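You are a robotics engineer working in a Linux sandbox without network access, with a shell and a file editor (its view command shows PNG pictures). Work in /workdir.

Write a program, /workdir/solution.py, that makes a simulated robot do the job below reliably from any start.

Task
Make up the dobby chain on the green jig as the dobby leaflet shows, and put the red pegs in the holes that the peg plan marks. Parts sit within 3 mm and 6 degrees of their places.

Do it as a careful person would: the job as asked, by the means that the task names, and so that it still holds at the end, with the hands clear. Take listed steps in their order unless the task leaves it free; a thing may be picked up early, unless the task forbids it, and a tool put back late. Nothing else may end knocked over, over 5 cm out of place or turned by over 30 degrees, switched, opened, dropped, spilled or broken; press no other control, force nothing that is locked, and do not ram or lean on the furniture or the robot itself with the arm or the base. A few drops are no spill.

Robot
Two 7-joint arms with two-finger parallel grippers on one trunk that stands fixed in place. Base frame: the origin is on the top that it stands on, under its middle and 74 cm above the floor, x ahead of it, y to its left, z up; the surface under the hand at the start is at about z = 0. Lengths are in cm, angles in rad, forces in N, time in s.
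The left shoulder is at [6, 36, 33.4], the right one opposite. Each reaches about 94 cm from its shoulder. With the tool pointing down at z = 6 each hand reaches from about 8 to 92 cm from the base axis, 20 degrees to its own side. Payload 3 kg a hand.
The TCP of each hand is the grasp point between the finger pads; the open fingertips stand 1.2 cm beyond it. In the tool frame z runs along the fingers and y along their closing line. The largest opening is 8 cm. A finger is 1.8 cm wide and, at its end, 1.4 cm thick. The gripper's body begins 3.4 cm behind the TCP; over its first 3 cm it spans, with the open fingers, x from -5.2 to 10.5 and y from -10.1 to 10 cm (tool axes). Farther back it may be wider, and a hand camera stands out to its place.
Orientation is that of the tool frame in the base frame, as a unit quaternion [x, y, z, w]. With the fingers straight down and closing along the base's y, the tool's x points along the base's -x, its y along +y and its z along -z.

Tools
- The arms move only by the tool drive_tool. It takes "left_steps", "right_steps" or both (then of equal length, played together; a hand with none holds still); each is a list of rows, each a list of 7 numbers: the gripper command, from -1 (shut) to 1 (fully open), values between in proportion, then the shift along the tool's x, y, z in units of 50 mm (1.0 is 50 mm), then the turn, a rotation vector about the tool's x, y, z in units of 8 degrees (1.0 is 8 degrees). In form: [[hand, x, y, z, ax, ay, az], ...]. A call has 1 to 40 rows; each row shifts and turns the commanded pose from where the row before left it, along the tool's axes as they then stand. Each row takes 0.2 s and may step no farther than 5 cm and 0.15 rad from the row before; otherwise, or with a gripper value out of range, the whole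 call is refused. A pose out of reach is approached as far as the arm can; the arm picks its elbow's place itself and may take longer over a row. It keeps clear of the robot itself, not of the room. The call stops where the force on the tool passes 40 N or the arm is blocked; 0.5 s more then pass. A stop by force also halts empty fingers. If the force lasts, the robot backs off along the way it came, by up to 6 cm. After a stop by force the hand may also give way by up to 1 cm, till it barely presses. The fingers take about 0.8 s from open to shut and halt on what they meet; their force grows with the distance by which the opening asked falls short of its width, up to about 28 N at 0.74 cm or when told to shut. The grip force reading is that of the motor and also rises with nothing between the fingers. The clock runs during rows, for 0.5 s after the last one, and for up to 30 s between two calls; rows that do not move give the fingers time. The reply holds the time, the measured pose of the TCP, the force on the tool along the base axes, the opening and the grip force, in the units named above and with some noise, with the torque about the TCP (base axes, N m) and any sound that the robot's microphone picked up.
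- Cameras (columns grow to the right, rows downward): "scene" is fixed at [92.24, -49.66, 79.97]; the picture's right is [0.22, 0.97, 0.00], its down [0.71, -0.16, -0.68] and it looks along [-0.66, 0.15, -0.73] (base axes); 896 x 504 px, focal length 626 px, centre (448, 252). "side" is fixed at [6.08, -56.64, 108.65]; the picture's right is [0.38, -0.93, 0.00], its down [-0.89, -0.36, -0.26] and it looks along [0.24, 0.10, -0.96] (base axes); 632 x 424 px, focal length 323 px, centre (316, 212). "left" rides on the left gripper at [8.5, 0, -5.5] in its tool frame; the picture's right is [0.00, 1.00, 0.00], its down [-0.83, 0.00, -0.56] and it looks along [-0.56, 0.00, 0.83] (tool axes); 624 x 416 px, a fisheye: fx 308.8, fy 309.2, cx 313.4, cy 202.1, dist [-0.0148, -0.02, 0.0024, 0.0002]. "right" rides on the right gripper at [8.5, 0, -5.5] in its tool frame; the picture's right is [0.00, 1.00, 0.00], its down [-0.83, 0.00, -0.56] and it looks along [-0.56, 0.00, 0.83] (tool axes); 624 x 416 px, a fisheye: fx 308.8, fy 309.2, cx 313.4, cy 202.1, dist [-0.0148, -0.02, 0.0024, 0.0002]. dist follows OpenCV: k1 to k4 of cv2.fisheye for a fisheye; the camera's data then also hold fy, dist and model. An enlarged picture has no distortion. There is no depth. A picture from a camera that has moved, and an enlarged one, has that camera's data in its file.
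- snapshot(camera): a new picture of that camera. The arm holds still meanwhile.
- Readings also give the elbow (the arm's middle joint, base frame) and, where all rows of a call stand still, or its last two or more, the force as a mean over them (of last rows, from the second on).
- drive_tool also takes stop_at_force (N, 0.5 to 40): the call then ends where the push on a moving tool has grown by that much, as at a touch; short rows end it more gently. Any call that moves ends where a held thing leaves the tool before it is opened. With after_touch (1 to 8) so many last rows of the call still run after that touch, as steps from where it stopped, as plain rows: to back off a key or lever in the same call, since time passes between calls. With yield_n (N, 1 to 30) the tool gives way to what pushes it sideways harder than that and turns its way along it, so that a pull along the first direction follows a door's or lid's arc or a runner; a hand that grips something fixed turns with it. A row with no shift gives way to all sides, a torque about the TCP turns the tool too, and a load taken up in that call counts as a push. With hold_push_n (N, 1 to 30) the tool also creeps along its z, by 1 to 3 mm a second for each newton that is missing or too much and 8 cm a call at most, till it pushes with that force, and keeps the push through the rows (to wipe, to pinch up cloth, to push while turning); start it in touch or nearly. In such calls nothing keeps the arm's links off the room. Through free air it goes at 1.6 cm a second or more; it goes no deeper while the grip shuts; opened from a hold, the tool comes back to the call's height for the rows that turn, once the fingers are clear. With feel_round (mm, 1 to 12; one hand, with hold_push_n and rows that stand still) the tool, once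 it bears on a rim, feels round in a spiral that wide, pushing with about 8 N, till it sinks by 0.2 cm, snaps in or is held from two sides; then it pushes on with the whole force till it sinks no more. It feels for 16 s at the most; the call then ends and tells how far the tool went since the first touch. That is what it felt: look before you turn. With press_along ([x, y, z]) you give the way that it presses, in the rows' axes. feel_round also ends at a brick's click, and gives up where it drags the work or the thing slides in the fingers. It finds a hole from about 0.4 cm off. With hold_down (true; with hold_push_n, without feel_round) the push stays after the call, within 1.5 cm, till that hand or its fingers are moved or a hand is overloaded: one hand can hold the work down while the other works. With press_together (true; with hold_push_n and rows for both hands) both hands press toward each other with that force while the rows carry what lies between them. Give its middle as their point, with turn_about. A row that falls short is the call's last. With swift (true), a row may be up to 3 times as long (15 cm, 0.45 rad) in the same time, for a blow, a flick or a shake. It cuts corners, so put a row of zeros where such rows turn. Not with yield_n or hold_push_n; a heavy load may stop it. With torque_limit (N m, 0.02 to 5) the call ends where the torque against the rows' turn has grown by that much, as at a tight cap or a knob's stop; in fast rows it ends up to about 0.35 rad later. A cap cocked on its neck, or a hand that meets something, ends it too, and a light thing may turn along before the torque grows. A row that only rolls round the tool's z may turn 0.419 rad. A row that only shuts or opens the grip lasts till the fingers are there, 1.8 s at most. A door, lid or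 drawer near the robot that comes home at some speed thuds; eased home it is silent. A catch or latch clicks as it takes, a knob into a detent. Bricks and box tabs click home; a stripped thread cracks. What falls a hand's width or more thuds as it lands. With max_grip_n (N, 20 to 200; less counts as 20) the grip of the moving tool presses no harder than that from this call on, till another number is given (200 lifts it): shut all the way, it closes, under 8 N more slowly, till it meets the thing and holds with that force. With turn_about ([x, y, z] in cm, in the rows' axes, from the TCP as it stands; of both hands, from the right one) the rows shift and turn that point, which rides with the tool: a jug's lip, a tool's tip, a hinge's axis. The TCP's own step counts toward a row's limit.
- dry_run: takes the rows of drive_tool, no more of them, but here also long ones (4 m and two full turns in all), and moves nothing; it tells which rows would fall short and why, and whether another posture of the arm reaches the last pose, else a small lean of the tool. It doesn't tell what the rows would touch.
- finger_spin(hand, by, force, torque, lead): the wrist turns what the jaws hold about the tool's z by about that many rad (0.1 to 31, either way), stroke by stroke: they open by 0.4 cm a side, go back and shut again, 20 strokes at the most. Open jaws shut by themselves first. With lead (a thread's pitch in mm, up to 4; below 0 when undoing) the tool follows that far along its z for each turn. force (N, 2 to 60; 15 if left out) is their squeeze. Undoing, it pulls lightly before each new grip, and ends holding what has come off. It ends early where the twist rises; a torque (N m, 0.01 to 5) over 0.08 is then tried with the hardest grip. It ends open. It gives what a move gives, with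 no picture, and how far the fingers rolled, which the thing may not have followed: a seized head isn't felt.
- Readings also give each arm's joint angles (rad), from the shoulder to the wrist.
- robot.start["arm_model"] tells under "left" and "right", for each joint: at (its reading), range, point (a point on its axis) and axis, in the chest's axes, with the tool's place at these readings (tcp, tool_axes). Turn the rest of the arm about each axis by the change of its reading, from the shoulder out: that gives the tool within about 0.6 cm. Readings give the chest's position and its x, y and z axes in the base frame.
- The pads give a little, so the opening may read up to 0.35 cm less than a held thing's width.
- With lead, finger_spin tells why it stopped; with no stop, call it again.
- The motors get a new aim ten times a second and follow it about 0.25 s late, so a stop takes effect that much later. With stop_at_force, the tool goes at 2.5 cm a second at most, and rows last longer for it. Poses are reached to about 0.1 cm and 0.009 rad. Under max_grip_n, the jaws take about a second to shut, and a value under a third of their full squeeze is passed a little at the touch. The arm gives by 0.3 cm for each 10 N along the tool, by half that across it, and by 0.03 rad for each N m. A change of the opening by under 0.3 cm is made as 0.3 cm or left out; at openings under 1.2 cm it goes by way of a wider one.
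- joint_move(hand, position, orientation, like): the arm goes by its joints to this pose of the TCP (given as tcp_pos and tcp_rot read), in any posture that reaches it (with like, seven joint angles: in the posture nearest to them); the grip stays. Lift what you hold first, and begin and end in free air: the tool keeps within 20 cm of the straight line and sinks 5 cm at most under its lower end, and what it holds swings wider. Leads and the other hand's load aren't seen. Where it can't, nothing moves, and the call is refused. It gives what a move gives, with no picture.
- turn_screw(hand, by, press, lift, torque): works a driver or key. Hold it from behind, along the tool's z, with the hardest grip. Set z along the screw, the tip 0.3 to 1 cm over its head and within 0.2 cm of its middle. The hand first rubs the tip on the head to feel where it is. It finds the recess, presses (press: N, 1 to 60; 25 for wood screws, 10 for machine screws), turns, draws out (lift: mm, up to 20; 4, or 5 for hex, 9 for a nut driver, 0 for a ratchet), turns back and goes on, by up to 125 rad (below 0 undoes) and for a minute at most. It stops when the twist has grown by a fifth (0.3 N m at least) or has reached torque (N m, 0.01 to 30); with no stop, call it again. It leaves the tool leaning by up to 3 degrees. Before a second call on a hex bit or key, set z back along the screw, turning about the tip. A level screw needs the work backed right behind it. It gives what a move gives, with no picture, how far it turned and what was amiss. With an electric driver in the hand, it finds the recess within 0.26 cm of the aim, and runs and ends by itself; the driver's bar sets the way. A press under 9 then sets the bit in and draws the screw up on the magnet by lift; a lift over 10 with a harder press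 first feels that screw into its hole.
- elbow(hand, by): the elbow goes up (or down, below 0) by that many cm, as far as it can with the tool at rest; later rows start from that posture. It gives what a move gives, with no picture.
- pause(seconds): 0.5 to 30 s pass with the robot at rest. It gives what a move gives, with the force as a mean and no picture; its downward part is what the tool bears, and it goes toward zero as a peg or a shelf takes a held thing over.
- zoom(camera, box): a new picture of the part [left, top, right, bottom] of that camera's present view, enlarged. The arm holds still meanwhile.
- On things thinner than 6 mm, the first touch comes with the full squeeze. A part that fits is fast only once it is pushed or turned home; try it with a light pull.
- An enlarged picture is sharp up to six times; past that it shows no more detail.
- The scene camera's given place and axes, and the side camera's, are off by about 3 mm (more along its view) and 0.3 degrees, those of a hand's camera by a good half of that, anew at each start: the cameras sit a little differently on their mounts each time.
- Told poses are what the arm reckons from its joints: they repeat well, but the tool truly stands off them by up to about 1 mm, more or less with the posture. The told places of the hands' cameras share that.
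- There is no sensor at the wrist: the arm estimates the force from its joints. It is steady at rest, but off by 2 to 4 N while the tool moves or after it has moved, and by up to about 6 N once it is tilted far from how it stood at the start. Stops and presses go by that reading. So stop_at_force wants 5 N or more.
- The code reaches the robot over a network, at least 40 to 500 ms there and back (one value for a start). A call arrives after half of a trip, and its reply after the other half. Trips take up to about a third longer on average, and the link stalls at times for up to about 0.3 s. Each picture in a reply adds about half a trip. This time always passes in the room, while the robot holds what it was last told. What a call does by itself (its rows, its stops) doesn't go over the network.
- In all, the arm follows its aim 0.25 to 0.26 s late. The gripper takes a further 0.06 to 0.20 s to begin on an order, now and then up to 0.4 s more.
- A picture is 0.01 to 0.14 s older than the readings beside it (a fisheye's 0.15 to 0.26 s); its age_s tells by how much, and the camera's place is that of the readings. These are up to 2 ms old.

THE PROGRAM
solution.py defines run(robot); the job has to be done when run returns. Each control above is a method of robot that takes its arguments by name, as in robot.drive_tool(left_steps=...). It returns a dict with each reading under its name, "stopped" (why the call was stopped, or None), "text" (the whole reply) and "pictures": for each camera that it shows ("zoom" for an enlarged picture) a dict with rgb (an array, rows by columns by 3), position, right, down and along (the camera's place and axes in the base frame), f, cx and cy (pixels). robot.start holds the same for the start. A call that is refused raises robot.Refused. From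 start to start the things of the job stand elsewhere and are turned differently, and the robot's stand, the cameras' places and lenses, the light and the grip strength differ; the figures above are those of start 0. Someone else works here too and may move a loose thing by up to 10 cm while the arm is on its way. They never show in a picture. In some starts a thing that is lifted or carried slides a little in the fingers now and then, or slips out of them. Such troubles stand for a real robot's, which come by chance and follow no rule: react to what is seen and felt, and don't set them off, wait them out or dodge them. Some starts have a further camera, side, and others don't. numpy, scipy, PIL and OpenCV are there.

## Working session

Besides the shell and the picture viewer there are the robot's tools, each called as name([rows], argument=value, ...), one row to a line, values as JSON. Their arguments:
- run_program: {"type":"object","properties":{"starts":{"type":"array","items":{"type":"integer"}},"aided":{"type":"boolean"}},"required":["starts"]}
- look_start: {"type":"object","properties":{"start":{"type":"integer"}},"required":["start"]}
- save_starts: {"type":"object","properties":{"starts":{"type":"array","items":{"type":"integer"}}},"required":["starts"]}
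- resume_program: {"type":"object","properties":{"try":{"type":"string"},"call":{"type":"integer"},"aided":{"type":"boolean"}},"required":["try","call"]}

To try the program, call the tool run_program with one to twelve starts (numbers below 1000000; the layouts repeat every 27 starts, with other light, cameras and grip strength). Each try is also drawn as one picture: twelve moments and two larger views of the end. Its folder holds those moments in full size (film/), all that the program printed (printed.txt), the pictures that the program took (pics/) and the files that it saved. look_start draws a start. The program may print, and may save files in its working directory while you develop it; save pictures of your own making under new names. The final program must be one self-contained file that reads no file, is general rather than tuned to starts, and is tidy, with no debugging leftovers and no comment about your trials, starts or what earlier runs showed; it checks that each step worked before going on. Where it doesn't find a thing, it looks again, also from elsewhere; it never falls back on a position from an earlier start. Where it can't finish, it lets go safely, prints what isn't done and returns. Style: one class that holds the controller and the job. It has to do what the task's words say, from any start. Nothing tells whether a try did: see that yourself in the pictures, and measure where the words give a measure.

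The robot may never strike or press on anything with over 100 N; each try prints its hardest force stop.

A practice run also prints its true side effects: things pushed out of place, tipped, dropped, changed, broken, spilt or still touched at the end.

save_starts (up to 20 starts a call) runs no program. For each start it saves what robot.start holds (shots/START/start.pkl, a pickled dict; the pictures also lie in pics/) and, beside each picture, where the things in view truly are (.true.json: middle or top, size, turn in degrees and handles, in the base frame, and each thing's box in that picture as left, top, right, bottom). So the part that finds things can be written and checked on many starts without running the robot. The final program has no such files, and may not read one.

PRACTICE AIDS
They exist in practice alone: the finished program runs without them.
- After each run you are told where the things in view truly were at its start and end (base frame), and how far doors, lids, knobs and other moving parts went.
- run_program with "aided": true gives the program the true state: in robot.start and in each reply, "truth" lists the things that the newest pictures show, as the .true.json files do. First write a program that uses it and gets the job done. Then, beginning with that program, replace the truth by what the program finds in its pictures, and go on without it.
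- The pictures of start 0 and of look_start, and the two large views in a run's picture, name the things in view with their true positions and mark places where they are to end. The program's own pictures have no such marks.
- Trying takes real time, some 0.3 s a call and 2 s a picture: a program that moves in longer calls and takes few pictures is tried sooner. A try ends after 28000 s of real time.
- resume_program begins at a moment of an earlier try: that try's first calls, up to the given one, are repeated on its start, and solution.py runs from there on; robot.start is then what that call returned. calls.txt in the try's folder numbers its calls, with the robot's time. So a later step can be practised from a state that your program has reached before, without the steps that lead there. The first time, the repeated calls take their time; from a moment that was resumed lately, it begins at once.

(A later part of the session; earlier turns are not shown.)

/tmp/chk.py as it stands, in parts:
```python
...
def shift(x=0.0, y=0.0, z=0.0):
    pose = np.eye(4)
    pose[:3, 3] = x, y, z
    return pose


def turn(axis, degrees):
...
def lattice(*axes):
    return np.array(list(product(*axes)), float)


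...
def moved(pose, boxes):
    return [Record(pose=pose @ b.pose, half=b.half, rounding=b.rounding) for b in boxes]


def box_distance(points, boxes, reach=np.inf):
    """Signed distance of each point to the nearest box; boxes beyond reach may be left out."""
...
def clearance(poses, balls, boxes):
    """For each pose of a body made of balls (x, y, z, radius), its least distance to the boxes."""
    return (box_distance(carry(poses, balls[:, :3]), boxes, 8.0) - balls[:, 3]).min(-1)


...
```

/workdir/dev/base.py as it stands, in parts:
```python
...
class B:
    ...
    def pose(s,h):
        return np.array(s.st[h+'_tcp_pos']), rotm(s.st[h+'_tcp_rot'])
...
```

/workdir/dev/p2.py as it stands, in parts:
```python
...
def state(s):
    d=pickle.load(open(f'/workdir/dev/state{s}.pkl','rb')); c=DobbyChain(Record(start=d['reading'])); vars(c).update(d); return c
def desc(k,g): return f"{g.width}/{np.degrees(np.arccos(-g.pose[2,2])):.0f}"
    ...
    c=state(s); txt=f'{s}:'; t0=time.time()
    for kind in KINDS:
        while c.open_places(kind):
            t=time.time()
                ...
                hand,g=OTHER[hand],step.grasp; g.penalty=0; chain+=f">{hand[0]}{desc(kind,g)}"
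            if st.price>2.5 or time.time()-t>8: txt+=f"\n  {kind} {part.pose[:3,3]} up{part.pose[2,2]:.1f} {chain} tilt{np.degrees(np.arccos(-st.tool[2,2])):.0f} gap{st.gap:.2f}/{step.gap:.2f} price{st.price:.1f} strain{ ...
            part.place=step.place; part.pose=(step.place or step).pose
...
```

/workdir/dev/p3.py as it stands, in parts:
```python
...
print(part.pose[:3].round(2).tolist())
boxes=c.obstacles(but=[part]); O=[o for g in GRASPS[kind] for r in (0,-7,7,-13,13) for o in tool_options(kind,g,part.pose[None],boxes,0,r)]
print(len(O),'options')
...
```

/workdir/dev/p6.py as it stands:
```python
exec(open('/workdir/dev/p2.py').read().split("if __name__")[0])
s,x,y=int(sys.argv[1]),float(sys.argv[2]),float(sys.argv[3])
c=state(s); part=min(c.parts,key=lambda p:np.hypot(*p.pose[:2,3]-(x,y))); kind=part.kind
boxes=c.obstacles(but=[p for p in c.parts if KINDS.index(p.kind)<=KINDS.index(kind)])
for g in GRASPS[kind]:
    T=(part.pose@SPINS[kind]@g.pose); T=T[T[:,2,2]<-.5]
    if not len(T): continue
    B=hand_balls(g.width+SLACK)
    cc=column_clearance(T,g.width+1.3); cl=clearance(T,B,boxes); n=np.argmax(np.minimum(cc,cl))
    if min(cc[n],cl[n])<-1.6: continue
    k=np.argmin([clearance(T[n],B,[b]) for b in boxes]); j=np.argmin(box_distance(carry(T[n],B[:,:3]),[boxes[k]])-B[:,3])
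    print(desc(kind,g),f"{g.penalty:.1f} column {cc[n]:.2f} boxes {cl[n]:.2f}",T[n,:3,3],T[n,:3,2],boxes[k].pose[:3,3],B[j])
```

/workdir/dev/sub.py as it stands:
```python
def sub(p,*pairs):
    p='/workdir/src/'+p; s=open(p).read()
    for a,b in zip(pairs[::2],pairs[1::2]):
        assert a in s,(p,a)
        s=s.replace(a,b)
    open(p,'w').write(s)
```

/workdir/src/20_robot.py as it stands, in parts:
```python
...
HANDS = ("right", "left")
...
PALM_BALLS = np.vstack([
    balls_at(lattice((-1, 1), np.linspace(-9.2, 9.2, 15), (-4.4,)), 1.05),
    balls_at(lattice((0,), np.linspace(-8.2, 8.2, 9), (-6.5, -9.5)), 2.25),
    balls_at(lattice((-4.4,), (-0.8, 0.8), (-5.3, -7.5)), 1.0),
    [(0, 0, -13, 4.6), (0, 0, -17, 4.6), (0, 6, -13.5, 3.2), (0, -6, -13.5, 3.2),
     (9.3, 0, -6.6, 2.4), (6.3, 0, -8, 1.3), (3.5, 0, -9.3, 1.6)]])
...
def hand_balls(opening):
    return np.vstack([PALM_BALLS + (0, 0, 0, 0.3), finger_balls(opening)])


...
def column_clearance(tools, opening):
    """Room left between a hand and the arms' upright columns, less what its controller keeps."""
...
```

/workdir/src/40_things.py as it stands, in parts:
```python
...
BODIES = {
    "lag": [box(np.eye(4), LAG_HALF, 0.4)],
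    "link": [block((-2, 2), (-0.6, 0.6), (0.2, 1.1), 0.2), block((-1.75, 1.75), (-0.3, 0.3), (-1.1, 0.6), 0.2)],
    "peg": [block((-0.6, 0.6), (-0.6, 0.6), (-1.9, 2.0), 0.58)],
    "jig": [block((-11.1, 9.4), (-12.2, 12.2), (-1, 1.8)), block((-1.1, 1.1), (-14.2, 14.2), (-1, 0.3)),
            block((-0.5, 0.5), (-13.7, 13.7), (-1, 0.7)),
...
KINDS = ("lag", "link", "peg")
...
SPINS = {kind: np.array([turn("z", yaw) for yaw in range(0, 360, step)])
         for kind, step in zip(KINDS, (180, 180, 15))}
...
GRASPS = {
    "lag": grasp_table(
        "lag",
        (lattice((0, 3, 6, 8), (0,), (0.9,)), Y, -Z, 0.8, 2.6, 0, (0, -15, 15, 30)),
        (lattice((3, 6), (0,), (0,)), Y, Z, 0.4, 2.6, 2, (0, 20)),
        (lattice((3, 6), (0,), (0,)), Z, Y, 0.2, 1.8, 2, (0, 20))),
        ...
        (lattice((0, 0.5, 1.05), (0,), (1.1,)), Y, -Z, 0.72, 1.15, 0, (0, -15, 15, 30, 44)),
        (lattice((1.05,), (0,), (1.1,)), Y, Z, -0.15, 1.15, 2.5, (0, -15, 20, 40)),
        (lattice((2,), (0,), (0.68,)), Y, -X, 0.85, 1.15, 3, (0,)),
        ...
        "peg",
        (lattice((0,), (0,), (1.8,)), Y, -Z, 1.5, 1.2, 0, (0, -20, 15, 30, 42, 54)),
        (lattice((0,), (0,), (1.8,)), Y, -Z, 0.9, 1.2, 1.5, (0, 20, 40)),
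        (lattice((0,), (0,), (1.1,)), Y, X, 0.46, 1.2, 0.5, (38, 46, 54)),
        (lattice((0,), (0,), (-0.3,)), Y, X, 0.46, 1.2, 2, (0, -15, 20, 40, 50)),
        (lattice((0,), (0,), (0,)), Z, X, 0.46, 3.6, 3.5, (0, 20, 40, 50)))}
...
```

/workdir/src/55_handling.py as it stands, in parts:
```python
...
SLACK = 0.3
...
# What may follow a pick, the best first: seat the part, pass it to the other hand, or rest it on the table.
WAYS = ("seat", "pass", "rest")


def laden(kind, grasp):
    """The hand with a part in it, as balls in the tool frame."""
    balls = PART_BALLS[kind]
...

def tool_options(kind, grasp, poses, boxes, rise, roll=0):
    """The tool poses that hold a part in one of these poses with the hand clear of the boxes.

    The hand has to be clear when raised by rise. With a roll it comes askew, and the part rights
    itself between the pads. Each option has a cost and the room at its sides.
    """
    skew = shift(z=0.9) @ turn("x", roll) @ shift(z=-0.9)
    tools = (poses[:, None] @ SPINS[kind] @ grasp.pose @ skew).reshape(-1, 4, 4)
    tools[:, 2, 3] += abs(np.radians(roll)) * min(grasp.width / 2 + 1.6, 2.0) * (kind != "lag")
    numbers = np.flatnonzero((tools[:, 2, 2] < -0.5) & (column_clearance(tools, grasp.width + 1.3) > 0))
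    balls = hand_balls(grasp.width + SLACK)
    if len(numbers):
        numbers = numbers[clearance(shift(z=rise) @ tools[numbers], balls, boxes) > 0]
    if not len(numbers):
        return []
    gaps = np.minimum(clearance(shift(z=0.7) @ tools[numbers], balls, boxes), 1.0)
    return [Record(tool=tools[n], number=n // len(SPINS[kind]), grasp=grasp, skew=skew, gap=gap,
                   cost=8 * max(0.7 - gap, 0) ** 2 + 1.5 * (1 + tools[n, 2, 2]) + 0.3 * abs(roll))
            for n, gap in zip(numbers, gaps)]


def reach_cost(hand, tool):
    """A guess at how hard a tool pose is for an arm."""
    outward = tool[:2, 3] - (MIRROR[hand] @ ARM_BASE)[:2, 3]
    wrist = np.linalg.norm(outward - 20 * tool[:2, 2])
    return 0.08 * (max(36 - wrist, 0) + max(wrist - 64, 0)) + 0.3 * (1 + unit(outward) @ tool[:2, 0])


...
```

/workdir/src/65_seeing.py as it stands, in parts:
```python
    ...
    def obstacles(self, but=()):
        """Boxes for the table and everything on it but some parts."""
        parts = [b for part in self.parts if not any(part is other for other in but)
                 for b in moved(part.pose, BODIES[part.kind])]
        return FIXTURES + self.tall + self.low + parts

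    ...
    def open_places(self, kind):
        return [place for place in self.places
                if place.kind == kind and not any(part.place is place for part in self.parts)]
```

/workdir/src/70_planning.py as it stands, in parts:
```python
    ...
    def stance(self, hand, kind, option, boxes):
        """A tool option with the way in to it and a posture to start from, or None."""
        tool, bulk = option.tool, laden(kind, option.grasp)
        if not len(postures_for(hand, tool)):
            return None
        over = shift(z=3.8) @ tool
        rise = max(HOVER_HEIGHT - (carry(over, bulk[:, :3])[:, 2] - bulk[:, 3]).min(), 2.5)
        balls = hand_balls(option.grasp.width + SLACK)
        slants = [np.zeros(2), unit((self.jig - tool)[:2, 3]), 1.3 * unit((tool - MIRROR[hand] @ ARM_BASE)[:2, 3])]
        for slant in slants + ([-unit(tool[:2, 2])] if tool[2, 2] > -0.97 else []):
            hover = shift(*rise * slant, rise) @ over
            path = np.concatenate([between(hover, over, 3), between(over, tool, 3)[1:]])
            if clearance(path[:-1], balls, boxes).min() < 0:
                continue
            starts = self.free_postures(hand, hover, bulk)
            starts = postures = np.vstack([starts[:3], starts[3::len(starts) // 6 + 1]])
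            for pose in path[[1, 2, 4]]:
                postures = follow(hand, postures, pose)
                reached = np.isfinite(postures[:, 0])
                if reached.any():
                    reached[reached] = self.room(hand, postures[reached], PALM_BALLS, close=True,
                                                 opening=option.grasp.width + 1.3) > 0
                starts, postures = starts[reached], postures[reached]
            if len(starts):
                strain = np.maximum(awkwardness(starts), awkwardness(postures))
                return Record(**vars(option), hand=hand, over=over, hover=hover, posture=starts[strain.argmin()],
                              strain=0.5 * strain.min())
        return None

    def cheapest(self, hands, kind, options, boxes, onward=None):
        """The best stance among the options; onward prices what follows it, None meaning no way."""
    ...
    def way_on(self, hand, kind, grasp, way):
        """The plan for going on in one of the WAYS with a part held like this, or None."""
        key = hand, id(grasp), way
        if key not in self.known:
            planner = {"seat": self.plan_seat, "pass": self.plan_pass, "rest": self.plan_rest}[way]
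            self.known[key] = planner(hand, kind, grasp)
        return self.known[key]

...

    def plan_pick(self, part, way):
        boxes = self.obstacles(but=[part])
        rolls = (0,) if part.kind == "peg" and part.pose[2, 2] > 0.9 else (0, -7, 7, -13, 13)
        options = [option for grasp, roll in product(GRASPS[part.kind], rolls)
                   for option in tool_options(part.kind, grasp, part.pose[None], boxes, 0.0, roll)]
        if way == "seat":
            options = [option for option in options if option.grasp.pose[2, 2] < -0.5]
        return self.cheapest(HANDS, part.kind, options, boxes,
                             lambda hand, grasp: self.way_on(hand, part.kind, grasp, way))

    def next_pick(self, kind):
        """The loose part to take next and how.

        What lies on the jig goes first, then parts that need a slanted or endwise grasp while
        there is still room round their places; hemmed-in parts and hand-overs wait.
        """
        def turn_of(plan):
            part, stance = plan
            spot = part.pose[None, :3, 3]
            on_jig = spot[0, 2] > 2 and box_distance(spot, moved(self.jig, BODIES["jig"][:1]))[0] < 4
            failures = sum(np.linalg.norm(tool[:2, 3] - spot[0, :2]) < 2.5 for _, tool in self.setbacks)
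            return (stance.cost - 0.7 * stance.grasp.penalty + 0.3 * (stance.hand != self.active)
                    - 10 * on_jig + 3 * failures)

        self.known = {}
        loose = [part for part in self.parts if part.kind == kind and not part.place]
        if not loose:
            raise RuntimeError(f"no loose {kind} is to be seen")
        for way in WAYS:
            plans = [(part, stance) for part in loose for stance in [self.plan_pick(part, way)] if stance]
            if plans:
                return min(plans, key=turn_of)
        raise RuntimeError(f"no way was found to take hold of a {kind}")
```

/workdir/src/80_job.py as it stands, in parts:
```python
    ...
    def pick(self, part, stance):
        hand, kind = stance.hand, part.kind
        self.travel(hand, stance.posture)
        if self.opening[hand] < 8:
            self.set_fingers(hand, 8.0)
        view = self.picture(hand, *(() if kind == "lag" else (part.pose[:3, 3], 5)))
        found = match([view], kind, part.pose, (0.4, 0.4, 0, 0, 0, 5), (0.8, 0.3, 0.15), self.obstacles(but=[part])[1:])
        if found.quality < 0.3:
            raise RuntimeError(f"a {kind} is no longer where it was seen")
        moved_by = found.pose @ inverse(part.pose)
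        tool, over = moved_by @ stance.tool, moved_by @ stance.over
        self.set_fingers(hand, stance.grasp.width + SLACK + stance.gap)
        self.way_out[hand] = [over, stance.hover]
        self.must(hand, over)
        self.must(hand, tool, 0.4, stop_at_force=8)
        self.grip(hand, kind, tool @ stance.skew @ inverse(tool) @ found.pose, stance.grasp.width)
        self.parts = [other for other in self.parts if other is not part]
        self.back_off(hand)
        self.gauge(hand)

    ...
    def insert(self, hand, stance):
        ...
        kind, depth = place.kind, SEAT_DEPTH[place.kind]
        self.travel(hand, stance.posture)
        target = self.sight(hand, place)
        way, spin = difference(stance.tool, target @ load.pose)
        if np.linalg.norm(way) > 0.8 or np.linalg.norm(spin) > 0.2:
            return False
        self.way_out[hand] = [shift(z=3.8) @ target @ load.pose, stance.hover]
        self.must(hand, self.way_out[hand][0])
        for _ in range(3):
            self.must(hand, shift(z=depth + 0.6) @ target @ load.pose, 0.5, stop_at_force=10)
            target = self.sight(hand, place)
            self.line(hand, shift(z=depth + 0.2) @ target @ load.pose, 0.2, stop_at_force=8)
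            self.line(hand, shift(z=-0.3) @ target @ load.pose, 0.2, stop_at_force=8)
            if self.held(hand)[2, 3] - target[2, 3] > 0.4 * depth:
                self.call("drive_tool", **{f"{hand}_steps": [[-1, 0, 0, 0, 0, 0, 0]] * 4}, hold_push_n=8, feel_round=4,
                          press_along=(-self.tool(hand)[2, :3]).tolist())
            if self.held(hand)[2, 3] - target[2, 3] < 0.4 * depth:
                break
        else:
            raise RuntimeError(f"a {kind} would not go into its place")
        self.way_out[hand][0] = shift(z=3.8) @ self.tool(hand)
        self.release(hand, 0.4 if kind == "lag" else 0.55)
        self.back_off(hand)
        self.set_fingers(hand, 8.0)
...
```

```bash
cd /workdir && cat > /tmp/e.py <<'E'
exec(open('dev/sub.py').read())
sub('40_things.py',
'''        (lattice((0,), (0,), (-0.3,)), Y, X, 0.46, 1.2, 2, (0, -15, 20, 40, 50)),''',
'''        (lattice((0,), (0,), (-0.3, -0.85)), Y, X, 0.46, 1.2, 2, (0, -15, -20, 20, 40, 50)),''',
'''        (lattice((1.05,), (0,), (1.1,)), Y, Z,''','''        (lattice((1.05, 0.5, 0, 1.7), (0,), (1.1,)), Y, Z,''',
'''(0, -20, 15, 30, 42, 54)),''','''(0, -20, -30, 15, 30, 42, 49, 54)),''')
sub('70_planning.py',
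'''    def plan_pick(self, part, way):
        boxes = self.obstacles(but=[part])
        rolls = (0,) if part.kind == "peg" and part.pose[2, 2] > 0.9 else (0, -7, 7, -13, 13)
        options = [option for grasp, roll in product(GRASPS[part.kind], rolls)
                   for option in tool_options(part.kind, grasp, part.pose[None], boxes, 0.0, roll)]
''','''    def plan_pick(self, part, way, extra=()):
        boxes = self.obstacles(but=[part]) + list(extra)
        options = [option for grasp, roll in product(GRASPS[part.kind], (0, -7, 7, -13, 13))
                   for option in tool_options(part.kind, grasp, part.pose[None], boxes, 0.0, roll)]
''',
'''    def next_pick(self, kind):
        """The loose part to take next and how.

        What lies on the jig goes first, then parts that need a slanted or endwise grasp while
        there is still room round their places; hemmed-in parts and hand-overs wait.
        """''','''    def chain_to_come(self, kinds):
        return [b for kind in kinds for place in self.open_places(kind) for b in moved(place.pose, BODIES[kind])]

    def stranded(self):
        """A loose part that the growing chain would put out of reach and how to move it now, or None."""
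        self.known = {}
        for part in self.parts:
            coming = self.chain_to_come(KINDS[:KINDS.index(part.kind)])
            if not part.place and box_distance(part.pose[None, :3, 3], coming)[0] < 12:
                stance = not self.plan_pick(part, "rest", coming) and self.plan_pick(part, "rest")
                if stance:
                    return part, stance
        return None

    def next_pick(self, kind):
        """The loose part to take next and how.

        What lies on the jig or has to be reached over it goes first, then parts that need a slanted or
        endwise grasp while there is still room round their places; hemmed-in parts and hand-overs wait.
        """''',
'''            return (stance.cost - 0.7 * stance.grasp.penalty + 0.3 * (stance.hand != self.active)
                    - 10 * on_jig + 3 * failures)''',
'''            urgent = clearance(stance.tool, PALM_BALLS, self.chain_to_come([kind])) < 0.5
            return (stance.cost - 0.7 * stance.grasp.penalty + 0.3 * (stance.hand != self.active)
                    - 10 * on_jig - 6 * urgent + 3 * failures)''')
E
python3 /tmp/e.py; python3 - <<'E'
import re
s=open('/workdir/dev/p2.py').read()
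s=s.replace("""    for kind in KINDS:
        while c.open""","""    for _ in range(3):
        t=time.time(); r=c.stranded()
        if not r: break
        part,st=r; step=c.way_on(st.hand,part.kind,st.grasp,'rest')
        txt+=f"\\n  EARLY {part.kind} {part.pose[:3,3]} {st.hand} {desc(0,st.grasp)} gap{st.gap:.2f} col{column_clearance(st.tool,st.grasp.width+1.3):.2f} -> {step.pose[:3,3]} up{step.pose[2,2]:.1f} t{time.time()-t:.0f}"; part.pose=step.pose
    for kind in KINDS:
        while c.open""").replace("if st.price>2.5 or time.time()-t>8","if st.price>5.5 or time.time()-t>8 or '>' in chain")
open('/workdir/dev/p2.py','w').write(s)
E
export OMP_NUM_THREADS=1; (python3 dev/p2.py 0 22 4 > /tmp/a.txt 2>&1 &  python3 dev/p2.py 11 16 9 > /tmp/b.txt 2>&1; wait); cat /tmp/a.txt /tmp/b.txt
```

```text
0:
  link [ 20.27 -42.84   1.1 ] up1.0 r4.0/0>rest[33.57 -0.97  1.1 ] tilt7 gap0.89/1.00 price11.9 strain2.2 t1
  peg [ 26.61 -48.48   1.8 ] up1.0 r1.2/15 tilt15 gap0.84/1.00 price3.5 strain2.3 t8
  FAIL no way was found to take hold of a peg [(array([ 18.56, -32.53,   0.6 ]), array([-1.,  0.,  0.]))] t0 
  total 68
22:
  link [ 9.75 -0.7   1.1 ] up1.0 r1.15/44 tilt44 gap0.69/0.90 price8.1 strain0.1 t3
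  peg [14.22 -0.04  1.8 ] up1.0 r1.2/20 tilt20 gap0.72/1.00 price1.8 strain0.2 t10
  peg [19.72  0.6   0.6 ] up0.0 l1.2/90>r1.2/15 tilt0 gap0.84/1.00 price4.1 strain0.4 t3 
  total 77
4:
  lag [ 47.16 -34.86   0.9 ] up1.0 r2.6/15 tilt17 gap0.47/0.27 price7.9 strain0.2 t0
  link [ 18.63 -44.53   1.1 ] up1.0 r1.15/44 tilt44 gap0.83/1.00 price7.3 strain1.8 t3
  link [ 37.09 -49.04   1.1 ] up-1.0 r4.0/180>rest[33.51 -1.04  1.1 ] tilt0 gap0.68/0.85 price4.8 strain1.2 t4
  link [33.51 -1.04  1.1 ] up-1.0 l4.0/180>r1.15/0 tilt0 gap0.85/0.94 price5.5 strain0.0 t4
  peg [ 18.5  -30.71   1.8 ] up1.0 l1.2/20 tilt24 gap0.93/1.00 price5.4 strain0.1 t10
  peg [ 16.97 -22.87   1.8 ] up1.0 l1.2/20 tilt20 gap0.78/1.00 price1.2 strain0.1 t9
  peg [ 26.77 -47.47   0.6 ] up0.0 r1.2/90>l1.2/15 tilt0 gap0.43/1.00 price9.0 strain2.2 t4 
  total 88
11:
  lag [ 34.17 -18.22   0.9 ] up1.0 r2.6/15 tilt15 gap1.00/0.27 price6.2 strain0.3 t1
  link [ 23.83 -57.3    1.1 ] up1.0 r1.15/30 tilt31 gap0.60/1.00 price6.2 strain0.3 t2
  link [ 20.01 -56.16   1.1 ] up-1.0 r4.0/160>l1.15/0 tilt20 gap0.56/0.94 price6.6 strain1.7 t3
  link [ 45.07 -52.71   0.59] up0.0 r4.0/90>rest[32.9  -7.07  0.59] tilt0 gap0.86/0.86 price3.9 strain0.0 t2
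  link [32.9  -7.07  0.59] up0.0 l4.0/105>r1.15/0 tilt15 gap0.86/0.94 price6.1 strain0.3 t11
  peg [ 15.08 -49.74   1.8 ] up1.0 r1.2/30 tilt30 gap1.00/0.81 price5.8 strain2.1 t10
  FAIL no way was found to take hold of a peg [(array([ 18.79, -32.  ,   0.6 ]), array([-1.,  0.,  0.]))] t0 
  total 84
16:
  link [ 27.26 -72.01   1.1 ] up1.0 r4.0/0 tilt0 gap0.71/0.88 price7.3 strain0.1 t4
  peg [ 19.2  -41.03   1.8 ] up1.0 r1.2/49 tilt49 gap0.72/1.00 price8.0 strain1.3 t8 
  total 69
9:
  link [ 23.88 -58.7    0.59] up0.0 r4.0/90>rest[33.53 -1.68  0.59] tilt0 gap0.18/0.86 price10.4 strain2.0 t3
  link [33.53 -1.68  0.59] up0.0 r4.0/105>l1.15/0 tilt15 gap0.86/0.94 price3.2 strain0.1 t4
  FAIL no way was found to take hold of a link [(array([ 33.54, -49.39,   1.1 ]), array([ 0.,  0., -1.]))] t1
  peg [ 13.97 -49.03   1.8 ] up1.0 r1.2/42 tilt42 gap1.00/1.00 price6.4 strain1.3 t9
  peg [ 18.35 -47.27   1.8 ] up1.0 r1.2/30 tilt30 gap1.00/1.00 price5.8 strain2.5 t5 
  total 70
```

```bash
cd /workdir && export OMP_NUM_THREADS=1; python3 dev/p6.py 0 18.5 -32.5; python3 dev/p6.py 11 18.8 -32;  python3 dev/p6.py 9 33.5 -49.4 | grep '^1.15'; python3 - <<'E'
exec(open('/workdir/dev/p2.py').read().split("if __name__")[0])
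c=state(9); print(c.jig.round(2)); 
for p in c.parts:
    if p.kind=='link': print(p.pose[:3].round(2).tolist())
print([ (b.pose[:3,3].round(1),b.half) for b in c.low[-1:]], c.low[-1].pose[:2,0])
E
```

```text
1.2/105 2.2 column -1.02 boxes -0.41 [ 18.92 -32.27   1.5 ] [-0.24 -0.27 -0.93] [ 35.   0. -15.] [ 0.9 -2.2  1.2  0. ]
1.2/110 2.4 column -0.49 boxes -0.41 [ 18.94 -32.25   1.54] [-0.33 -0.26 -0.91] [ 35.   0. -15.] [ 0.9 -2.2  1.2  0. ]
1.2/136 2.6 column -0.57 boxes -1.22 [ 17.66 -32.32   1.59] [-0.71 -0.23 -0.67] [ 32.8  -32.98   0.4 ] [-4.4  0.8 -5.3  1.3]
1.2/90 2.6 column -1.43 boxes -0.90 [ 19.38 -32.11   1.24] [ 0.03 -0.5  -0.87] [ 35.   0. -15.] [-1.   -9.2  -4.4   1.35]
1.2/105 2.8 column -0.49 boxes -0.41 [ 19.47 -32.23   1.5 ] [-0.24 -0.27 -0.93] [ 35.   0. -15.] [ 0.9 -2.2  1.2  0. ]
1.2/110 3.0 column -0.30 boxes 0.10 [ 19.51 -32.47   1.58] [-0.34 -0.02 -0.94] [ 32.8  -32.98   0.4 ] [ 9.3  0.  -6.6  2.7]
1.2/130 3.6 column -0.41 boxes -0.83 [ 19.03 -32.23   1.6 ] [-0.63 -0.24 -0.74] [ 32.8  -32.98   0.4 ] [-1.    9.2  -4.4   1.35]
1.2/130 4.2 column -0.90 boxes -0.23 [ 19.6  -32.46   1.64] [-0.64 -0.04 -0.77] [ 32.8  -32.98   0.4 ] [-4.4 -0.8 -5.3  1.3]
1.2/140 4.4 column 0.52 boxes -1.46 [ 19.09 -32.5    1.6 ] [-0.76 -0.05 -0.64] [ 32.8  -32.98   0.4 ] [-4.4 -0.8 -5.3  1.3]
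1.2/140 5.0 column 1.06 boxes -1.46 [ 19.64 -32.46   1.6 ] [-0.76 -0.05 -0.64] [ 32.8  -32.98   0.4 ] [-4.4 -0.8 -5.3  1.3]
1.2/128 1.9 column -0.94 boxes -1.05 [ 17.9  -31.67   1.6 ] [-0.63 -0.16 -0.76] [ 33.53 -31.52   1.4 ] [-4.4  0.8 -5.3  1.3]
1.2/90 2.0 column -0.96 boxes -0.90 [ 19.12 -31.65   1.24] [-0.03 -0.5  -0.87] [ 35.   0. -15.] [-1.   -9.2  -4.4   1.35]
1.2/105 2.2 column -0.39 boxes -0.41 [ 19.18 -31.78   1.5 ] [-0.27 -0.23 -0.93] [ 35.   0. -15.] [ 0.9 -2.2  1.2  0. ]
1.2/110 2.4 column -0.63 boxes -0.81 [ 19.19 -32.02   1.58] [-0.34  0.02 -0.94] [ 33.53 -31.52   1.4 ] [ 9.3  0.  -6.6  2.7]
1.2/110 2.4 column -0.61 boxes -1.22 [ 19.23 -31.54   1.44] [-0.37 -0.45 -0.81] [ 35.   0. -15.] [-1.    9.2  -4.4   1.35]
1.2/136 2.6 column -0.19 boxes -1.40 [ 17.93 -31.68   1.59] [-0.73 -0.13 -0.67] [ 25.03 -33.86   1.3 ] [-4.4 -0.8 -5.3  1.3]
1.2/90 2.6 column -0.52 boxes -0.90 [ 19.66 -31.68   1.24] [-0.03 -0.5  -0.87] [ 35.   0. -15.] [-1.   -9.2  -4.4   1.35]
1.2/105 2.8 column 0.09 boxes -0.41 [ 19.73 -31.82   1.5 ] [-0.27 -0.23 -0.93] [ 35.   0. -15.] [ 0.9 -2.2  1.2  0. ]
1.2/110 3.0 column -0.49 boxes -0.72 [ 19.73 -32.31   1.54] [-0.33  0.26 -0.91] [ 29.13 -33.87   1.3 ] [ 9.3  0.  -6.6  2.7]
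1.2/110 3.0 column -0.28 boxes -1.22 [ 19.77 -31.57   1.44] [-0.37 -0.45 -0.81] [ 35.   0. -15.] [-1.    9.2  -4.4   1.35]
1.2/130 3.6 column -1.04 boxes -1.23 [ 19.28 -32.03   1.64] [-0.64  0.04 -0.77] [ 33.53 -31.52   1.4 ] [-4.4  0.8 -5.3  1.3]
1.2/130 4.2 column -0.53 boxes -1.23 [ 19.83 -32.07   1.64] [-0.64  0.04 -0.77] [ 33.53 -31.52   1.4 ] [-4.4  0.8 -5.3  1.3]
1.15/180 2.5 column 8.21 boxes -0.34 [ 32.69 -48.77   1.35] [ 0.  0. -1.] [ 33.56 -54.76   0.67] [-0.9  -2.17  1.2   0.  ]
1.15/180 2.5 column 13.57 boxes -0.34 [ 32.69 -48.77   1.35] [ 0.  0. -1.] [ 33.56 -54.76   0.67] [0.9  2.17 1.2  0.  ]
1.15/165 2.7 column 6.67 boxes -0.46 [ 32.63 -48.72   1.54] [ 0.21 -0.15 -0.97] [ 33.56 -54.76   0.67] [-0.9  -2.17  1.2   0.  ]
1.15/165 2.7 column 14.89 boxes -0.39 [ 32.76 -48.81   1.54] [-0.21  0.15 -0.97] [ 33.56 -54.76   0.67] [ 0.9   2.17 -0.11  0.  ]
1.15/160 2.9 column 11.16 boxes -0.39 [ 32.78 -48.83   1.59] [-0.28  0.2  -0.94] [ 33.56 -54.76   0.67] [-0.9  -2.17 -0.11  0.  ]
1.15/160 2.9 column 12.43 boxes -0.49 [ 32.61 -48.71   1.59] [ 0.28 -0.2  -0.94] [ 33.56 -54.76   0.67] [0.9  2.17 1.2  0.  ]
1.15/180 3.1 column 8.74 boxes -0.67 [ 33.14 -49.09   1.35] [ 0.  0. -1.] [ 33.56 -54.76   0.67] [-0.9  -2.17  1.2   0.  ]
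1.15/180 3.1 column 14.11 boxes -0.67 [ 33.14 -49.09   1.35] [ 0.  0. -1.] [ 33.56 -54.76   0.67] [0.9  2.17 1.2  0.  ]
1.15/165 3.3 column 7.20 boxes -0.79 [ 33.07 -49.05   1.54] [ 0.21 -0.15 -0.97] [ 33.56 -54.76   0.67] [-0.9  -2.17  1.2   0.  ]
1.15/165 3.3 column 15.44 boxes -0.71 [ 33.2  -49.14   1.54] [-0.21  0.15 -0.97] [ 33.56 -54.76   0.67] [ 0.9   2.17 -0.11  0.  ]
1.15/160 3.5 column 11.70 boxes -0.72 [ 33.22 -49.15   1.59] [-0.28  0.2  -0.94] [ 33.56 -54.76   0.67] [-0.9  -2.17 -0.11  0.  ]
1.15/160 3.5 column 12.98 boxes -0.82 [ 33.05 -49.03   1.59] [ 0.28 -0.2  -0.94] [ 33.56 -54.76   0.67] [0.9  2.17 1.2  0.  ]
1.15/180 3.7 column 9.23 boxes -0.96 [ 33.54 -49.39   1.35] [ 0.  0. -1.] [ 33.56 -54.76   0.67] [-0.9  -2.17  1.2   0.  ]
1.15/165 3.9 column 15.93 boxes -0.93 [ 33.6  -49.43   1.54] [-0.21  0.15 -0.97] [ 33.56 -54.76   0.67] [ 0.9   2.17 -0.11  0.  ]
1.15/140 4.1 column 14.83 boxes -0.77 [ 32.85 -48.88   1.65] [-0.52  0.38 -0.77] [ 33.56 -54.76   0.67] [-4.4 -0.8 -5.3  1.3]
1.15/140 4.1 column 12.14 boxes -1.22 [ 32.54 -48.65   1.65] [ 0.52 -0.38 -0.77] [ 33.52 -44.58   1.4 ] [-4.4 -0.8 -5.3  1.3]
1.15/160 4.1 column 12.19 boxes -0.96 [ 33.62 -49.45   1.59] [-0.28  0.2  -0.94] [ 33.56 -54.76   0.67] [-0.9  -2.17 -0.11  0.  ]
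1.15/180 4.3 column 7.58 boxes -0.19 [ 32.17 -48.38   1.35] [ 0.  0. -1.] [ 33.52 -33.03  -0.15] [0.3  2.17 1.2  0.  ]
1.15/180 4.3 column 12.93 boxes -0.19 [ 32.17 -48.38   1.35] [ 0.  0. -1.] [ 33.52 -33.03  -0.15] [-0.3  -2.17  1.2   0.  ]
1.15/165 4.5 column 6.05 boxes -0.15 [ 32.11 -48.34   1.54] [ 0.21 -0.15 -0.97] [ 33.52 -33.03  -0.35] [0.9  2.17 1.2  0.  ]
1.15/165 4.5 column 14.25 boxes -0.15 [ 32.23 -48.43   1.54] [-0.21  0.15 -0.97] [ 33.52 -33.03  -0.35] [ 0.9  -2.17  1.2   0.  ]
1.15/140 4.7 column 15.37 boxes -0.77 [ 33.29 -49.21   1.65] [-0.52  0.38 -0.77] [ 33.56 -54.76   0.67] [-4.4 -0.8 -5.3  1.3]
1.15/140 4.7 column 16.35 boxes -1.19 [ 34.1  -49.8    1.65] [-0.52  0.38 -0.77] [ 33.56 -54.76   0.67] [-0.9  -2.17 -0.11  0.  ]
1.15/160 4.7 column 10.53 boxes -0.17 [ 32.25 -48.44   1.59] [-0.28  0.2  -0.94] [ 33.56 -54.76   0.67] [-0.9  -2.21 -0.77  0.  ]
1.15/160 4.7 column 11.79 boxes -0.15 [ 32.09 -48.32   1.59] [ 0.28 -0.2  -0.94] [ 33.52 -33.03  -0.35] [-0.9  -1.45  1.2   0.  ]
1.15/140 5.3 column 15.86 boxes -0.99 [ 33.69 -49.5    1.65] [-0.52  0.38 -0.77] [ 33.56 -54.76   0.67] [-0.9  -2.17 -0.11  0.  ]
1.15/140 5.9 column 14.19 boxes -0.77 [ 32.32 -48.5    1.65] [-0.52  0.38 -0.77] [ 33.56 -54.76   0.67] [-4.4 -0.8 -5.3  1.3]
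1.15/140 5.9 column 11.50 boxes -1.22 [ 32.01 -48.27   1.65] [ 0.52 -0.38 -0.77] [ 33.52 -44.58   1.4 ] [-4.4  0.8 -5.3  1.3]
[[  1.     0.     0.    33.52]
 [ -0.     1.     0.   -33.03]
 [  0.     0.     1.     0.  ]
 [  0.     0.     0.     1.  ]]
[[-0.81, 0.59, 0.0, 33.54], [0.59, 0.81, 0.0, -49.39], [0.0, 0.0, -1.0, 1.1]]
[[-0.13, -0.99, 0.0, 31.86], [0.99, -0.13, 0.0, -75.26], [0.0, 0.0, 1.0, 1.1]]
[[0.79, -0.61, 0.0, 44.75], [0.61, 0.79, 0.0, -46.67], [0.0, 0.0, 1.0, 1.1]]
[[0.32, -0.95, 0.0, 46.16], [0.95, 0.32, 0.0, -40.37], [0.0, 0.0, 1.0, 1.1]]
[[1.0, 0.0, -0.02, 23.88], [-0.02, 0.0, -1.0, -58.7], [0.0, 1.0, 0.0, 0.59]]
[[0.15, -0.99, 0.0, 49.82], [0.99, 0.15, 0.0, -68.78], [0.0, 0.0, 1.0, 1.1]]
[(array([ 33.6, -54.8,   0.7]), array([10.6 ,  4.05,  1.68]))] [1. 0.]
```

```bash
cd /workdir && cat > /tmp/e.py <<'E'
exec(open('dev/sub.py').read())
sub('40_things.py',
'''(-0.3, -0.85)), Y, X, 0.46, 1.2, 2, (0, -15, -20, 20, 40, 50)),''',
'''(-0.3,)), Y, X, 0.46, 1.2, 2, (0, -15, 20, 40, 50)),
        (lattice((0,), (0,), (-1.6,)), Y, X, 0.46, 0.7, 6, (0, -12, -16, -20, 40)),''',
'''        (lattice((1.05, 0.5, 0, 1.7), (0,), (1.1,)), Y, Z, -0.15, 1.15, 2.5, (0, -15, 20, 40)),''',
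'''        (lattice((1.05, 0), (0,), (1.1,)), Y, Z, -0.15, 1.15, 2.5, (0, -15, 20, 40)),
        (lattice((1.05, 1.7), (0,), (1.1,)), Y, Z, -0.42, 1.15, 5, (0,)),''')
sub('70_planning.py',
'''        options = [option for grasp, roll in product(GRASPS[part.kind], (0, -7, 7, -13, 13))
                   for option in tool_options(part.kind, grasp, part.pose[None], boxes, 0.0, roll)]
        if way == "seat":
            options = [option for option in options if option.grasp.pose[2, 2] < -0.5]
        return self.cheapest(HANDS, part.kind, options, boxes,
                             lambda hand, grasp: self.way_on(hand, part.kind, grasp, way))
''','''        grasps = [grasp for grasp in GRASPS[part.kind] if way != "seat" or grasp.pose[2, 2] < -0.5]
        best = None
        for rolls in ((0,), (0, -7, 7, -13, 13)):
            if best is None or best.gap < 0.4:
                options = [option for grasp, roll in product(grasps, rolls)
                           for option in tool_options(part.kind, grasp, part.pose[None], boxes, 0.0, roll)]
                best = self.cheapest(HANDS, part.kind, options, boxes,
                                     lambda hand, grasp: self.way_on(hand, part.kind, grasp, way))
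        return best
''')
E
python3 /tmp/e.py; export OMP_NUM_THREADS=1; (python3 dev/p2.py 0 4 > /tmp/a.txt 2>&1 &  python3 dev/p2.py 11 9 > /tmp/b.txt 2>&1; wait); cat /tmp/a.txt /tmp/b.txt
```

```text
0:
  EARLY peg [ 18.56 -32.53   0.6 ] left 0.7/106 gap0.84 col0.03 -> [36.86  3.03  0.6 ] up0.0 t5
  link [ 20.27 -42.84   1.1 ] up1.0 r4.0/0>rest[29.57 -0.98  1.1 ] tilt7 gap0.89/1.00 price12.3 strain2.2 t1
  peg [36.86  3.03  0.6 ] up0.0 r1.2/44 tilt46 gap0.84/0.93 price6.8 strain0.1 t3 
  total 37
4:
  lag [ 47.16 -34.86   0.9 ] up1.0 r2.6/15 tilt17 gap0.47/0.27 price7.9 strain0.2 t1
  link [ 18.63 -44.53   1.1 ] up1.0 r1.15/44 tilt44 gap0.83/1.00 price7.3 strain1.8 t1
  link [ 37.09 -49.04   1.1 ] up-1.0 r4.0/180>rest[33.51 -1.04  1.1 ] tilt0 gap0.68/0.85 price4.8 strain1.2 t4
  link [33.51 -1.04  1.1 ] up-1.0 l4.0/180>r1.15/0 tilt0 gap0.85/0.94 price5.5 strain0.0 t3
  peg [ 18.5  -30.71   1.8 ] up1.0 l1.2/49 tilt49 gap0.53/0.82 price7.3 strain0.4 t4
  peg [ 26.77 -47.47   0.6 ] up0.0 r1.2/90>l1.2/20 tilt0 gap0.84/1.00 price11.0 strain2.2 t3 
  total 43
11:
  lag [ 34.17 -18.22   0.9 ] up1.0 r2.6/15 tilt15 gap1.00/0.27 price6.2 strain0.3 t1
  link [ 23.83 -57.3    1.1 ] up1.0 r1.15/30 tilt31 gap0.60/1.00 price6.2 strain0.3 t1
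  link [ 20.01 -56.16   1.1 ] up-1.0 r4.0/160>l1.15/0 tilt20 gap0.56/0.94 price6.6 strain1.7 t3
  link [ 45.07 -52.71   0.59] up0.0 r4.0/90>rest[32.9  -7.07  0.59] tilt0 gap0.86/0.86 price3.9 strain0.0 t2
  link [32.9  -7.07  0.59] up0.0 l4.0/105>r1.15/0 tilt15 gap0.86/0.94 price6.1 strain0.3 t15
  peg [ 15.08 -49.74   1.8 ] up1.0 r1.2/30 tilt30 gap1.00/0.81 price5.8 strain2.1 t4
  FAIL no way was found to take hold of a peg [(array([ 18.79, -32.  ,   0.6 ]), array([-1.,  0.,  0.]))] t0 
  total 55
9:
  link [ 23.88 -58.7    0.59] up0.0 r4.0/90>rest[33.53 -1.68  0.59] tilt0 gap0.18/0.86 price10.4 strain2.0 t2
  link [33.53 -1.68  0.59] up0.0 r4.0/105>l1.15/0 tilt15 gap0.86/0.94 price3.2 strain0.1 t4
  FAIL no way was found to take hold of a link [(array([ 33.54, -49.39,   1.1 ]), array([ 0.,  0., -1.]))] t1
  peg [ 13.97 -49.03   1.8 ] up1.0 r1.2/42 tilt42 gap1.00/1.00 price6.4 strain1.3 t4
  peg [ 18.35 -47.27   1.8 ] up1.0 r1.2/30 tilt30 gap1.00/1.00 price5.8 strain2.5 t2 
  total 39
```

```bash
cd /workdir && export OMP_NUM_THREADS=1; python3 dev/p6.py 11 18.8 -32 | grep '^0.7';  python3 dev/p6.py 9 33.5 -49.4 | grep '^1.15/180'; python3 dev/p3.py 9 33.5 -49.4 | tail -3; python3 dev/p3.py 11 18.8 -32 | tail -3
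```

```text
0.7/90 6.0 column -0.62 boxes -0.35 [ 20.4  -31.91   1.31] [-0.02 -0.26 -0.97] [ 35.   0. -15.] [-0.9  -1.95  1.2   0.  ]
0.7/102 6.1 column -0.17 boxes 0.14 [ 20.45 -32.11   1.5 ] [-0.21  0.01 -0.98] [ 35.   0. -15.] [ 0.9 -0.5  1.2  0. ]
0.7/106 6.2 column 0.21 boxes -0.10 [ 20.47 -32.11   1.54] [-0.28  0.02 -0.96] [ 33.53 -31.52   1.4 ] [ 9.3  0.  -6.6  2.7]
0.7/110 6.4 column 0.25 boxes -0.44 [ 20.47 -32.36   1.54] [-0.33  0.26 -0.91] [ 33.53 -33.87   1.3 ] [ 9.3  0.  -6.6  2.7]
0.7/130 7.6 column 0.17 boxes -1.23 [ 20.58 -32.12   1.64] [-0.64  0.04 -0.77] [ 33.53 -31.52   1.4 ] [-4.4  0.8 -5.3  1.3]
1.15/180 2.5 column 8.21 boxes -0.34 [ 32.69 -48.77   1.35] [ 0.  0. -1.] [ 33.56 -54.76   0.67] [-0.9  -2.17  1.2   0.  ]
1.15/180 2.5 column 13.57 boxes -0.34 [ 32.69 -48.77   1.35] [ 0.  0. -1.] [ 33.56 -54.76   0.67] [0.9  2.17 1.2  0.  ]
1.15/180 3.1 column 9.23 boxes -0.96 [ 33.54 -49.39   1.35] [ 0.  0. -1.] [ 33.56 -54.76   0.67] [-0.9  -2.17  1.2   0.  ]
1.15/180 5.0 column 8.21 boxes -0.34 [ 32.69 -48.77   1.62] [ 0.  0. -1.] [ 33.56 -54.76   0.67] [-0.9  -2.17  1.2   0.  ]
1.15/180 5.0 column 13.57 boxes -0.34 [ 32.69 -48.77   1.62] [ 0.  0. -1.] [ 33.56 -54.76   0.67] [0.9  2.17 1.2  0.  ]
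1.15/180 5.6 column 7.58 boxes -0.19 [ 32.17 -48.38   1.62] [ 0.  0. -1.] [ 33.52 -33.03  -0.15] [0.3  2.17 1.2  0.  ]
1.15/180 5.6 column 12.93 boxes -0.19 [ 32.17 -48.38   1.62] [ 0.  0. -1.] [ 33.52 -33.03  -0.15] [-0.3  -2.17  1.2   0.  ]
0 options
right ik 0 room 0 None stance 0 []
left ik 0 room 0 None stance 0 []
0 options
right ik 0 room 0 None stance 0 []
left ik 0 room 0 None stance 0 []
```

```bash
cd /workdir && cat > /tmp/e.py <<'E'
exec(open('dev/sub.py').read())
s=open('src/55_handling.py').read()
a=s.index('def tool_options'); b=s.index('def reach_cost')
s=s[:a]+'''def tool_options(kind, grasp, poses, boxes, rise, wriggle=(0, 0, 0, 0)):
    """The tool poses that hold a part in one of these poses with the hand clear of the boxes.

    The hand has to be clear when raised by rise. With a wriggle it comes a little askew, and the
    part rights itself between the pads. Each option has a cost and the room at its sides.
    """
    roll, twist, pitch, lift = np.multiply(wriggle, (1, grasp.width < 1.5, 1, 1))
    skew = shift(z=0.9) @ turn("x", roll) @ turn("z", twist) @ shift(z=-0.9)
    tools = (poses[:, None] @ SPINS[kind] @ grasp.pose @ turn("y", pitch) @ skew).reshape(-1, 4, 4)
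    tools[:, 2, 3] += lift + abs(np.radians(roll)) * min(grasp.width / 2 + 1.6, 2.0) * (kind != "lag")
    opening = grasp.width + SLACK + 1.8 * abs(np.radians(twist))
    numbers = np.flatnonzero((tools[:, 2, 2] < -0.5) & (column_clearance(tools, opening + 1) > 0))
    if not len(numbers):
        return []
    balls = hand_balls(opening)
    numbers = numbers[clearance(shift(z=rise) @ tools[numbers], balls, boxes) > 0]
    if not len(numbers):
        return []
    gaps = np.minimum(clearance(shift(z=0.7) @ tools[numbers], balls, boxes), 1.0)
    askew = 0.3 * abs(roll) + 0.15 * abs(twist) + 8 * lift
    return [Record(tool=tools[n], number=n // len(SPINS[kind]), grasp=grasp, skew=skew, opening=opening, gap=gap,
                   cost=8 * max(0.7 - gap, 0) ** 2 + 1.5 * (1 + tools[n, 2, 2]) + askew)
            for n, gap in zip(numbers, gaps)]


'''+s[b:]
s=s.replace('''WAYS = ("seat", "pass", "rest")
''','''WAYS = ("seat", "pass", "rest")
# Ever freer departures from a listed grasp: roll, twist and pitch in degrees, and a lift.
WRIGGLES = (np.zeros((1, 4)), lattice((0, -7, 7, -13, 13), (0,), (0,), (0,)),
            lattice((0, -7, 7), (0, -10, 10, -20, 20), (0, -2, 2), (0, 0.2)))
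''')
open('src/55_handling.py','w').write(s)
sub('70_planning.py',
'''        for rolls in ((0,), (0, -7, 7, -13, 13)):
            if best is None or best.gap < 0.4:
                options = [option for grasp, roll in product(grasps, rolls)
                           for option in tool_options(part.kind, grasp, part.pose[None], boxes, 0.0, roll)]
''','''        for wriggles, enough in zip(WRIGGLES[:3 if way == "rest" else 2], (0, 0.4, 0.1)):
            if best is None or best.gap < enough:
                options = [option for grasp, wriggle in product(grasps, wriggles)
                           for option in tool_options(part.kind, grasp, part.pose[None], boxes, 0.0, wriggle)]
''','''hand_balls(option.grasp.width + SLACK)''','''hand_balls(option.opening)''','''opening=option.grasp.width + 1.3) > 0''','''opening=option.opening + 1) > 0''')
sub('80_job.py','stance.grasp.width + SLACK + stance.gap','stance.opening + stance.gap')
sub('40_things.py','(0, -12, -16, -20, 40)','(0, -15, -20, 40)')
E
python3 /tmp/e.py; sed -i 's/tool_options(kind,g,part.pose\[None\],boxes,0,r)/tool_options(kind,g,part.pose[None],boxes,0,r)/; s/for r in (0,-7,7,-13,13)/for r in WRIGGLES[2]/' dev/p3.py; export OMP_NUM_THREADS=1; (python3 dev/p2.py 0 1 > /tmp/a.txt 2>&1 &  python3 dev/p2.py 11 9 > /tmp/b.txt 2>&1; wait); cat /tmp/a.txt /tmp/b.txt
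```

```text
0:
  link [ 20.27 -42.84   1.1 ] up1.0 r4.0/0>rest[33.57 -0.97  1.1 ] tilt7 gap0.89/1.00 price11.9 strain2.2 t2
  FAIL no way was found to take hold of a peg [(array([ 18.56, -32.53,   0.6 ]), array([-1.,  0.,  0.]))] t3 
  total 37
1:
  link [ 31.06 -32.48   1.1 ] up1.0 l4.0/0 tilt0 gap0.82/0.88 price5.6 strain0.2 t1
  link [19.95 -2.41  0.59] up0.0 l0.85/90>r4.0/15 tilt0 gap0.86/0.88 price8.2 strain0.1 t4
  link [31.59 -7.42  0.59] up0.0 r0.85/90>rest[33.6  26.29  0.59] tilt15 gap0.45/0.60 price9.7 strain0.5 t4
  link [33.6  26.29  0.59] up0.0 r4.0/90>l1.15/44 tilt0 gap0.86/0.90 price9.6 strain0.1 t11
  peg [41.78 -7.83  0.6 ] up0.0 l1.2/90>r1.2/0 tilt0 gap0.84/0.93 price5.5 strain0.0 t2 
  total 42
11:
  lag [ 34.17 -18.22   0.9 ] up1.0 r2.6/15 tilt15 gap1.00/0.27 price6.2 strain0.3 t1
  link [ 23.83 -57.3    1.1 ] up1.0 r1.15/30 tilt31 gap0.60/1.00 price6.2 strain0.3 t1
  link [ 20.01 -56.16   1.1 ] up-1.0 r4.0/160>l1.15/0 tilt20 gap0.56/0.94 price6.6 strain1.7 t3
  link [ 45.07 -52.71   0.59] up0.0 r4.0/90>rest[32.9  -7.07  0.59] tilt0 gap0.86/0.86 price3.9 strain0.0 t2
  link [32.9  -7.07  0.59] up0.0 l4.0/105>r1.15/0 tilt15 gap0.86/0.94 price6.1 strain0.3 t14
  peg [ 15.08 -49.74   1.8 ] up1.0 r1.2/30 tilt30 gap1.00/0.81 price5.8 strain2.1 t5
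  peg [ 18.79 -32.     0.6 ] up0.0 l0.7/105>r1.2/0 tilt15 gap0.72/0.83 price18.6 strain0.4 t3 
  total 61
9:
  link [ 23.88 -58.7    0.59] up0.0 r4.0/90>rest[33.53 -1.68  0.59] tilt0 gap0.18/0.86 price10.4 strain2.0 t7
  link [33.53 -1.68  0.59] up0.0 r4.0/105>l1.15/0 tilt15 gap0.86/0.94 price3.2 strain0.1 t4
  link [ 33.54 -49.39   1.1 ] up-1.0 r1.15/180>rest[33.53 -1.03  1.1 ] tilt7 gap0.12/1.00 price22.0 strain2.2 t6
  link [33.53 -1.03  1.1 ] up-1.0 l4.0/180>r1.15/0 tilt0 gap0.85/0.94 price5.6 strain0.1 t3
  peg [ 13.97 -49.03   1.8 ] up1.0 r1.2/42 tilt42 gap1.00/1.00 price7.0 strain1.3 t3
  peg [ 18.35 -47.27   1.8 ] up1.0 r1.2/30 tilt30 gap1.00/1.00 price5.8 strain2.5 t2 
  total 51
```

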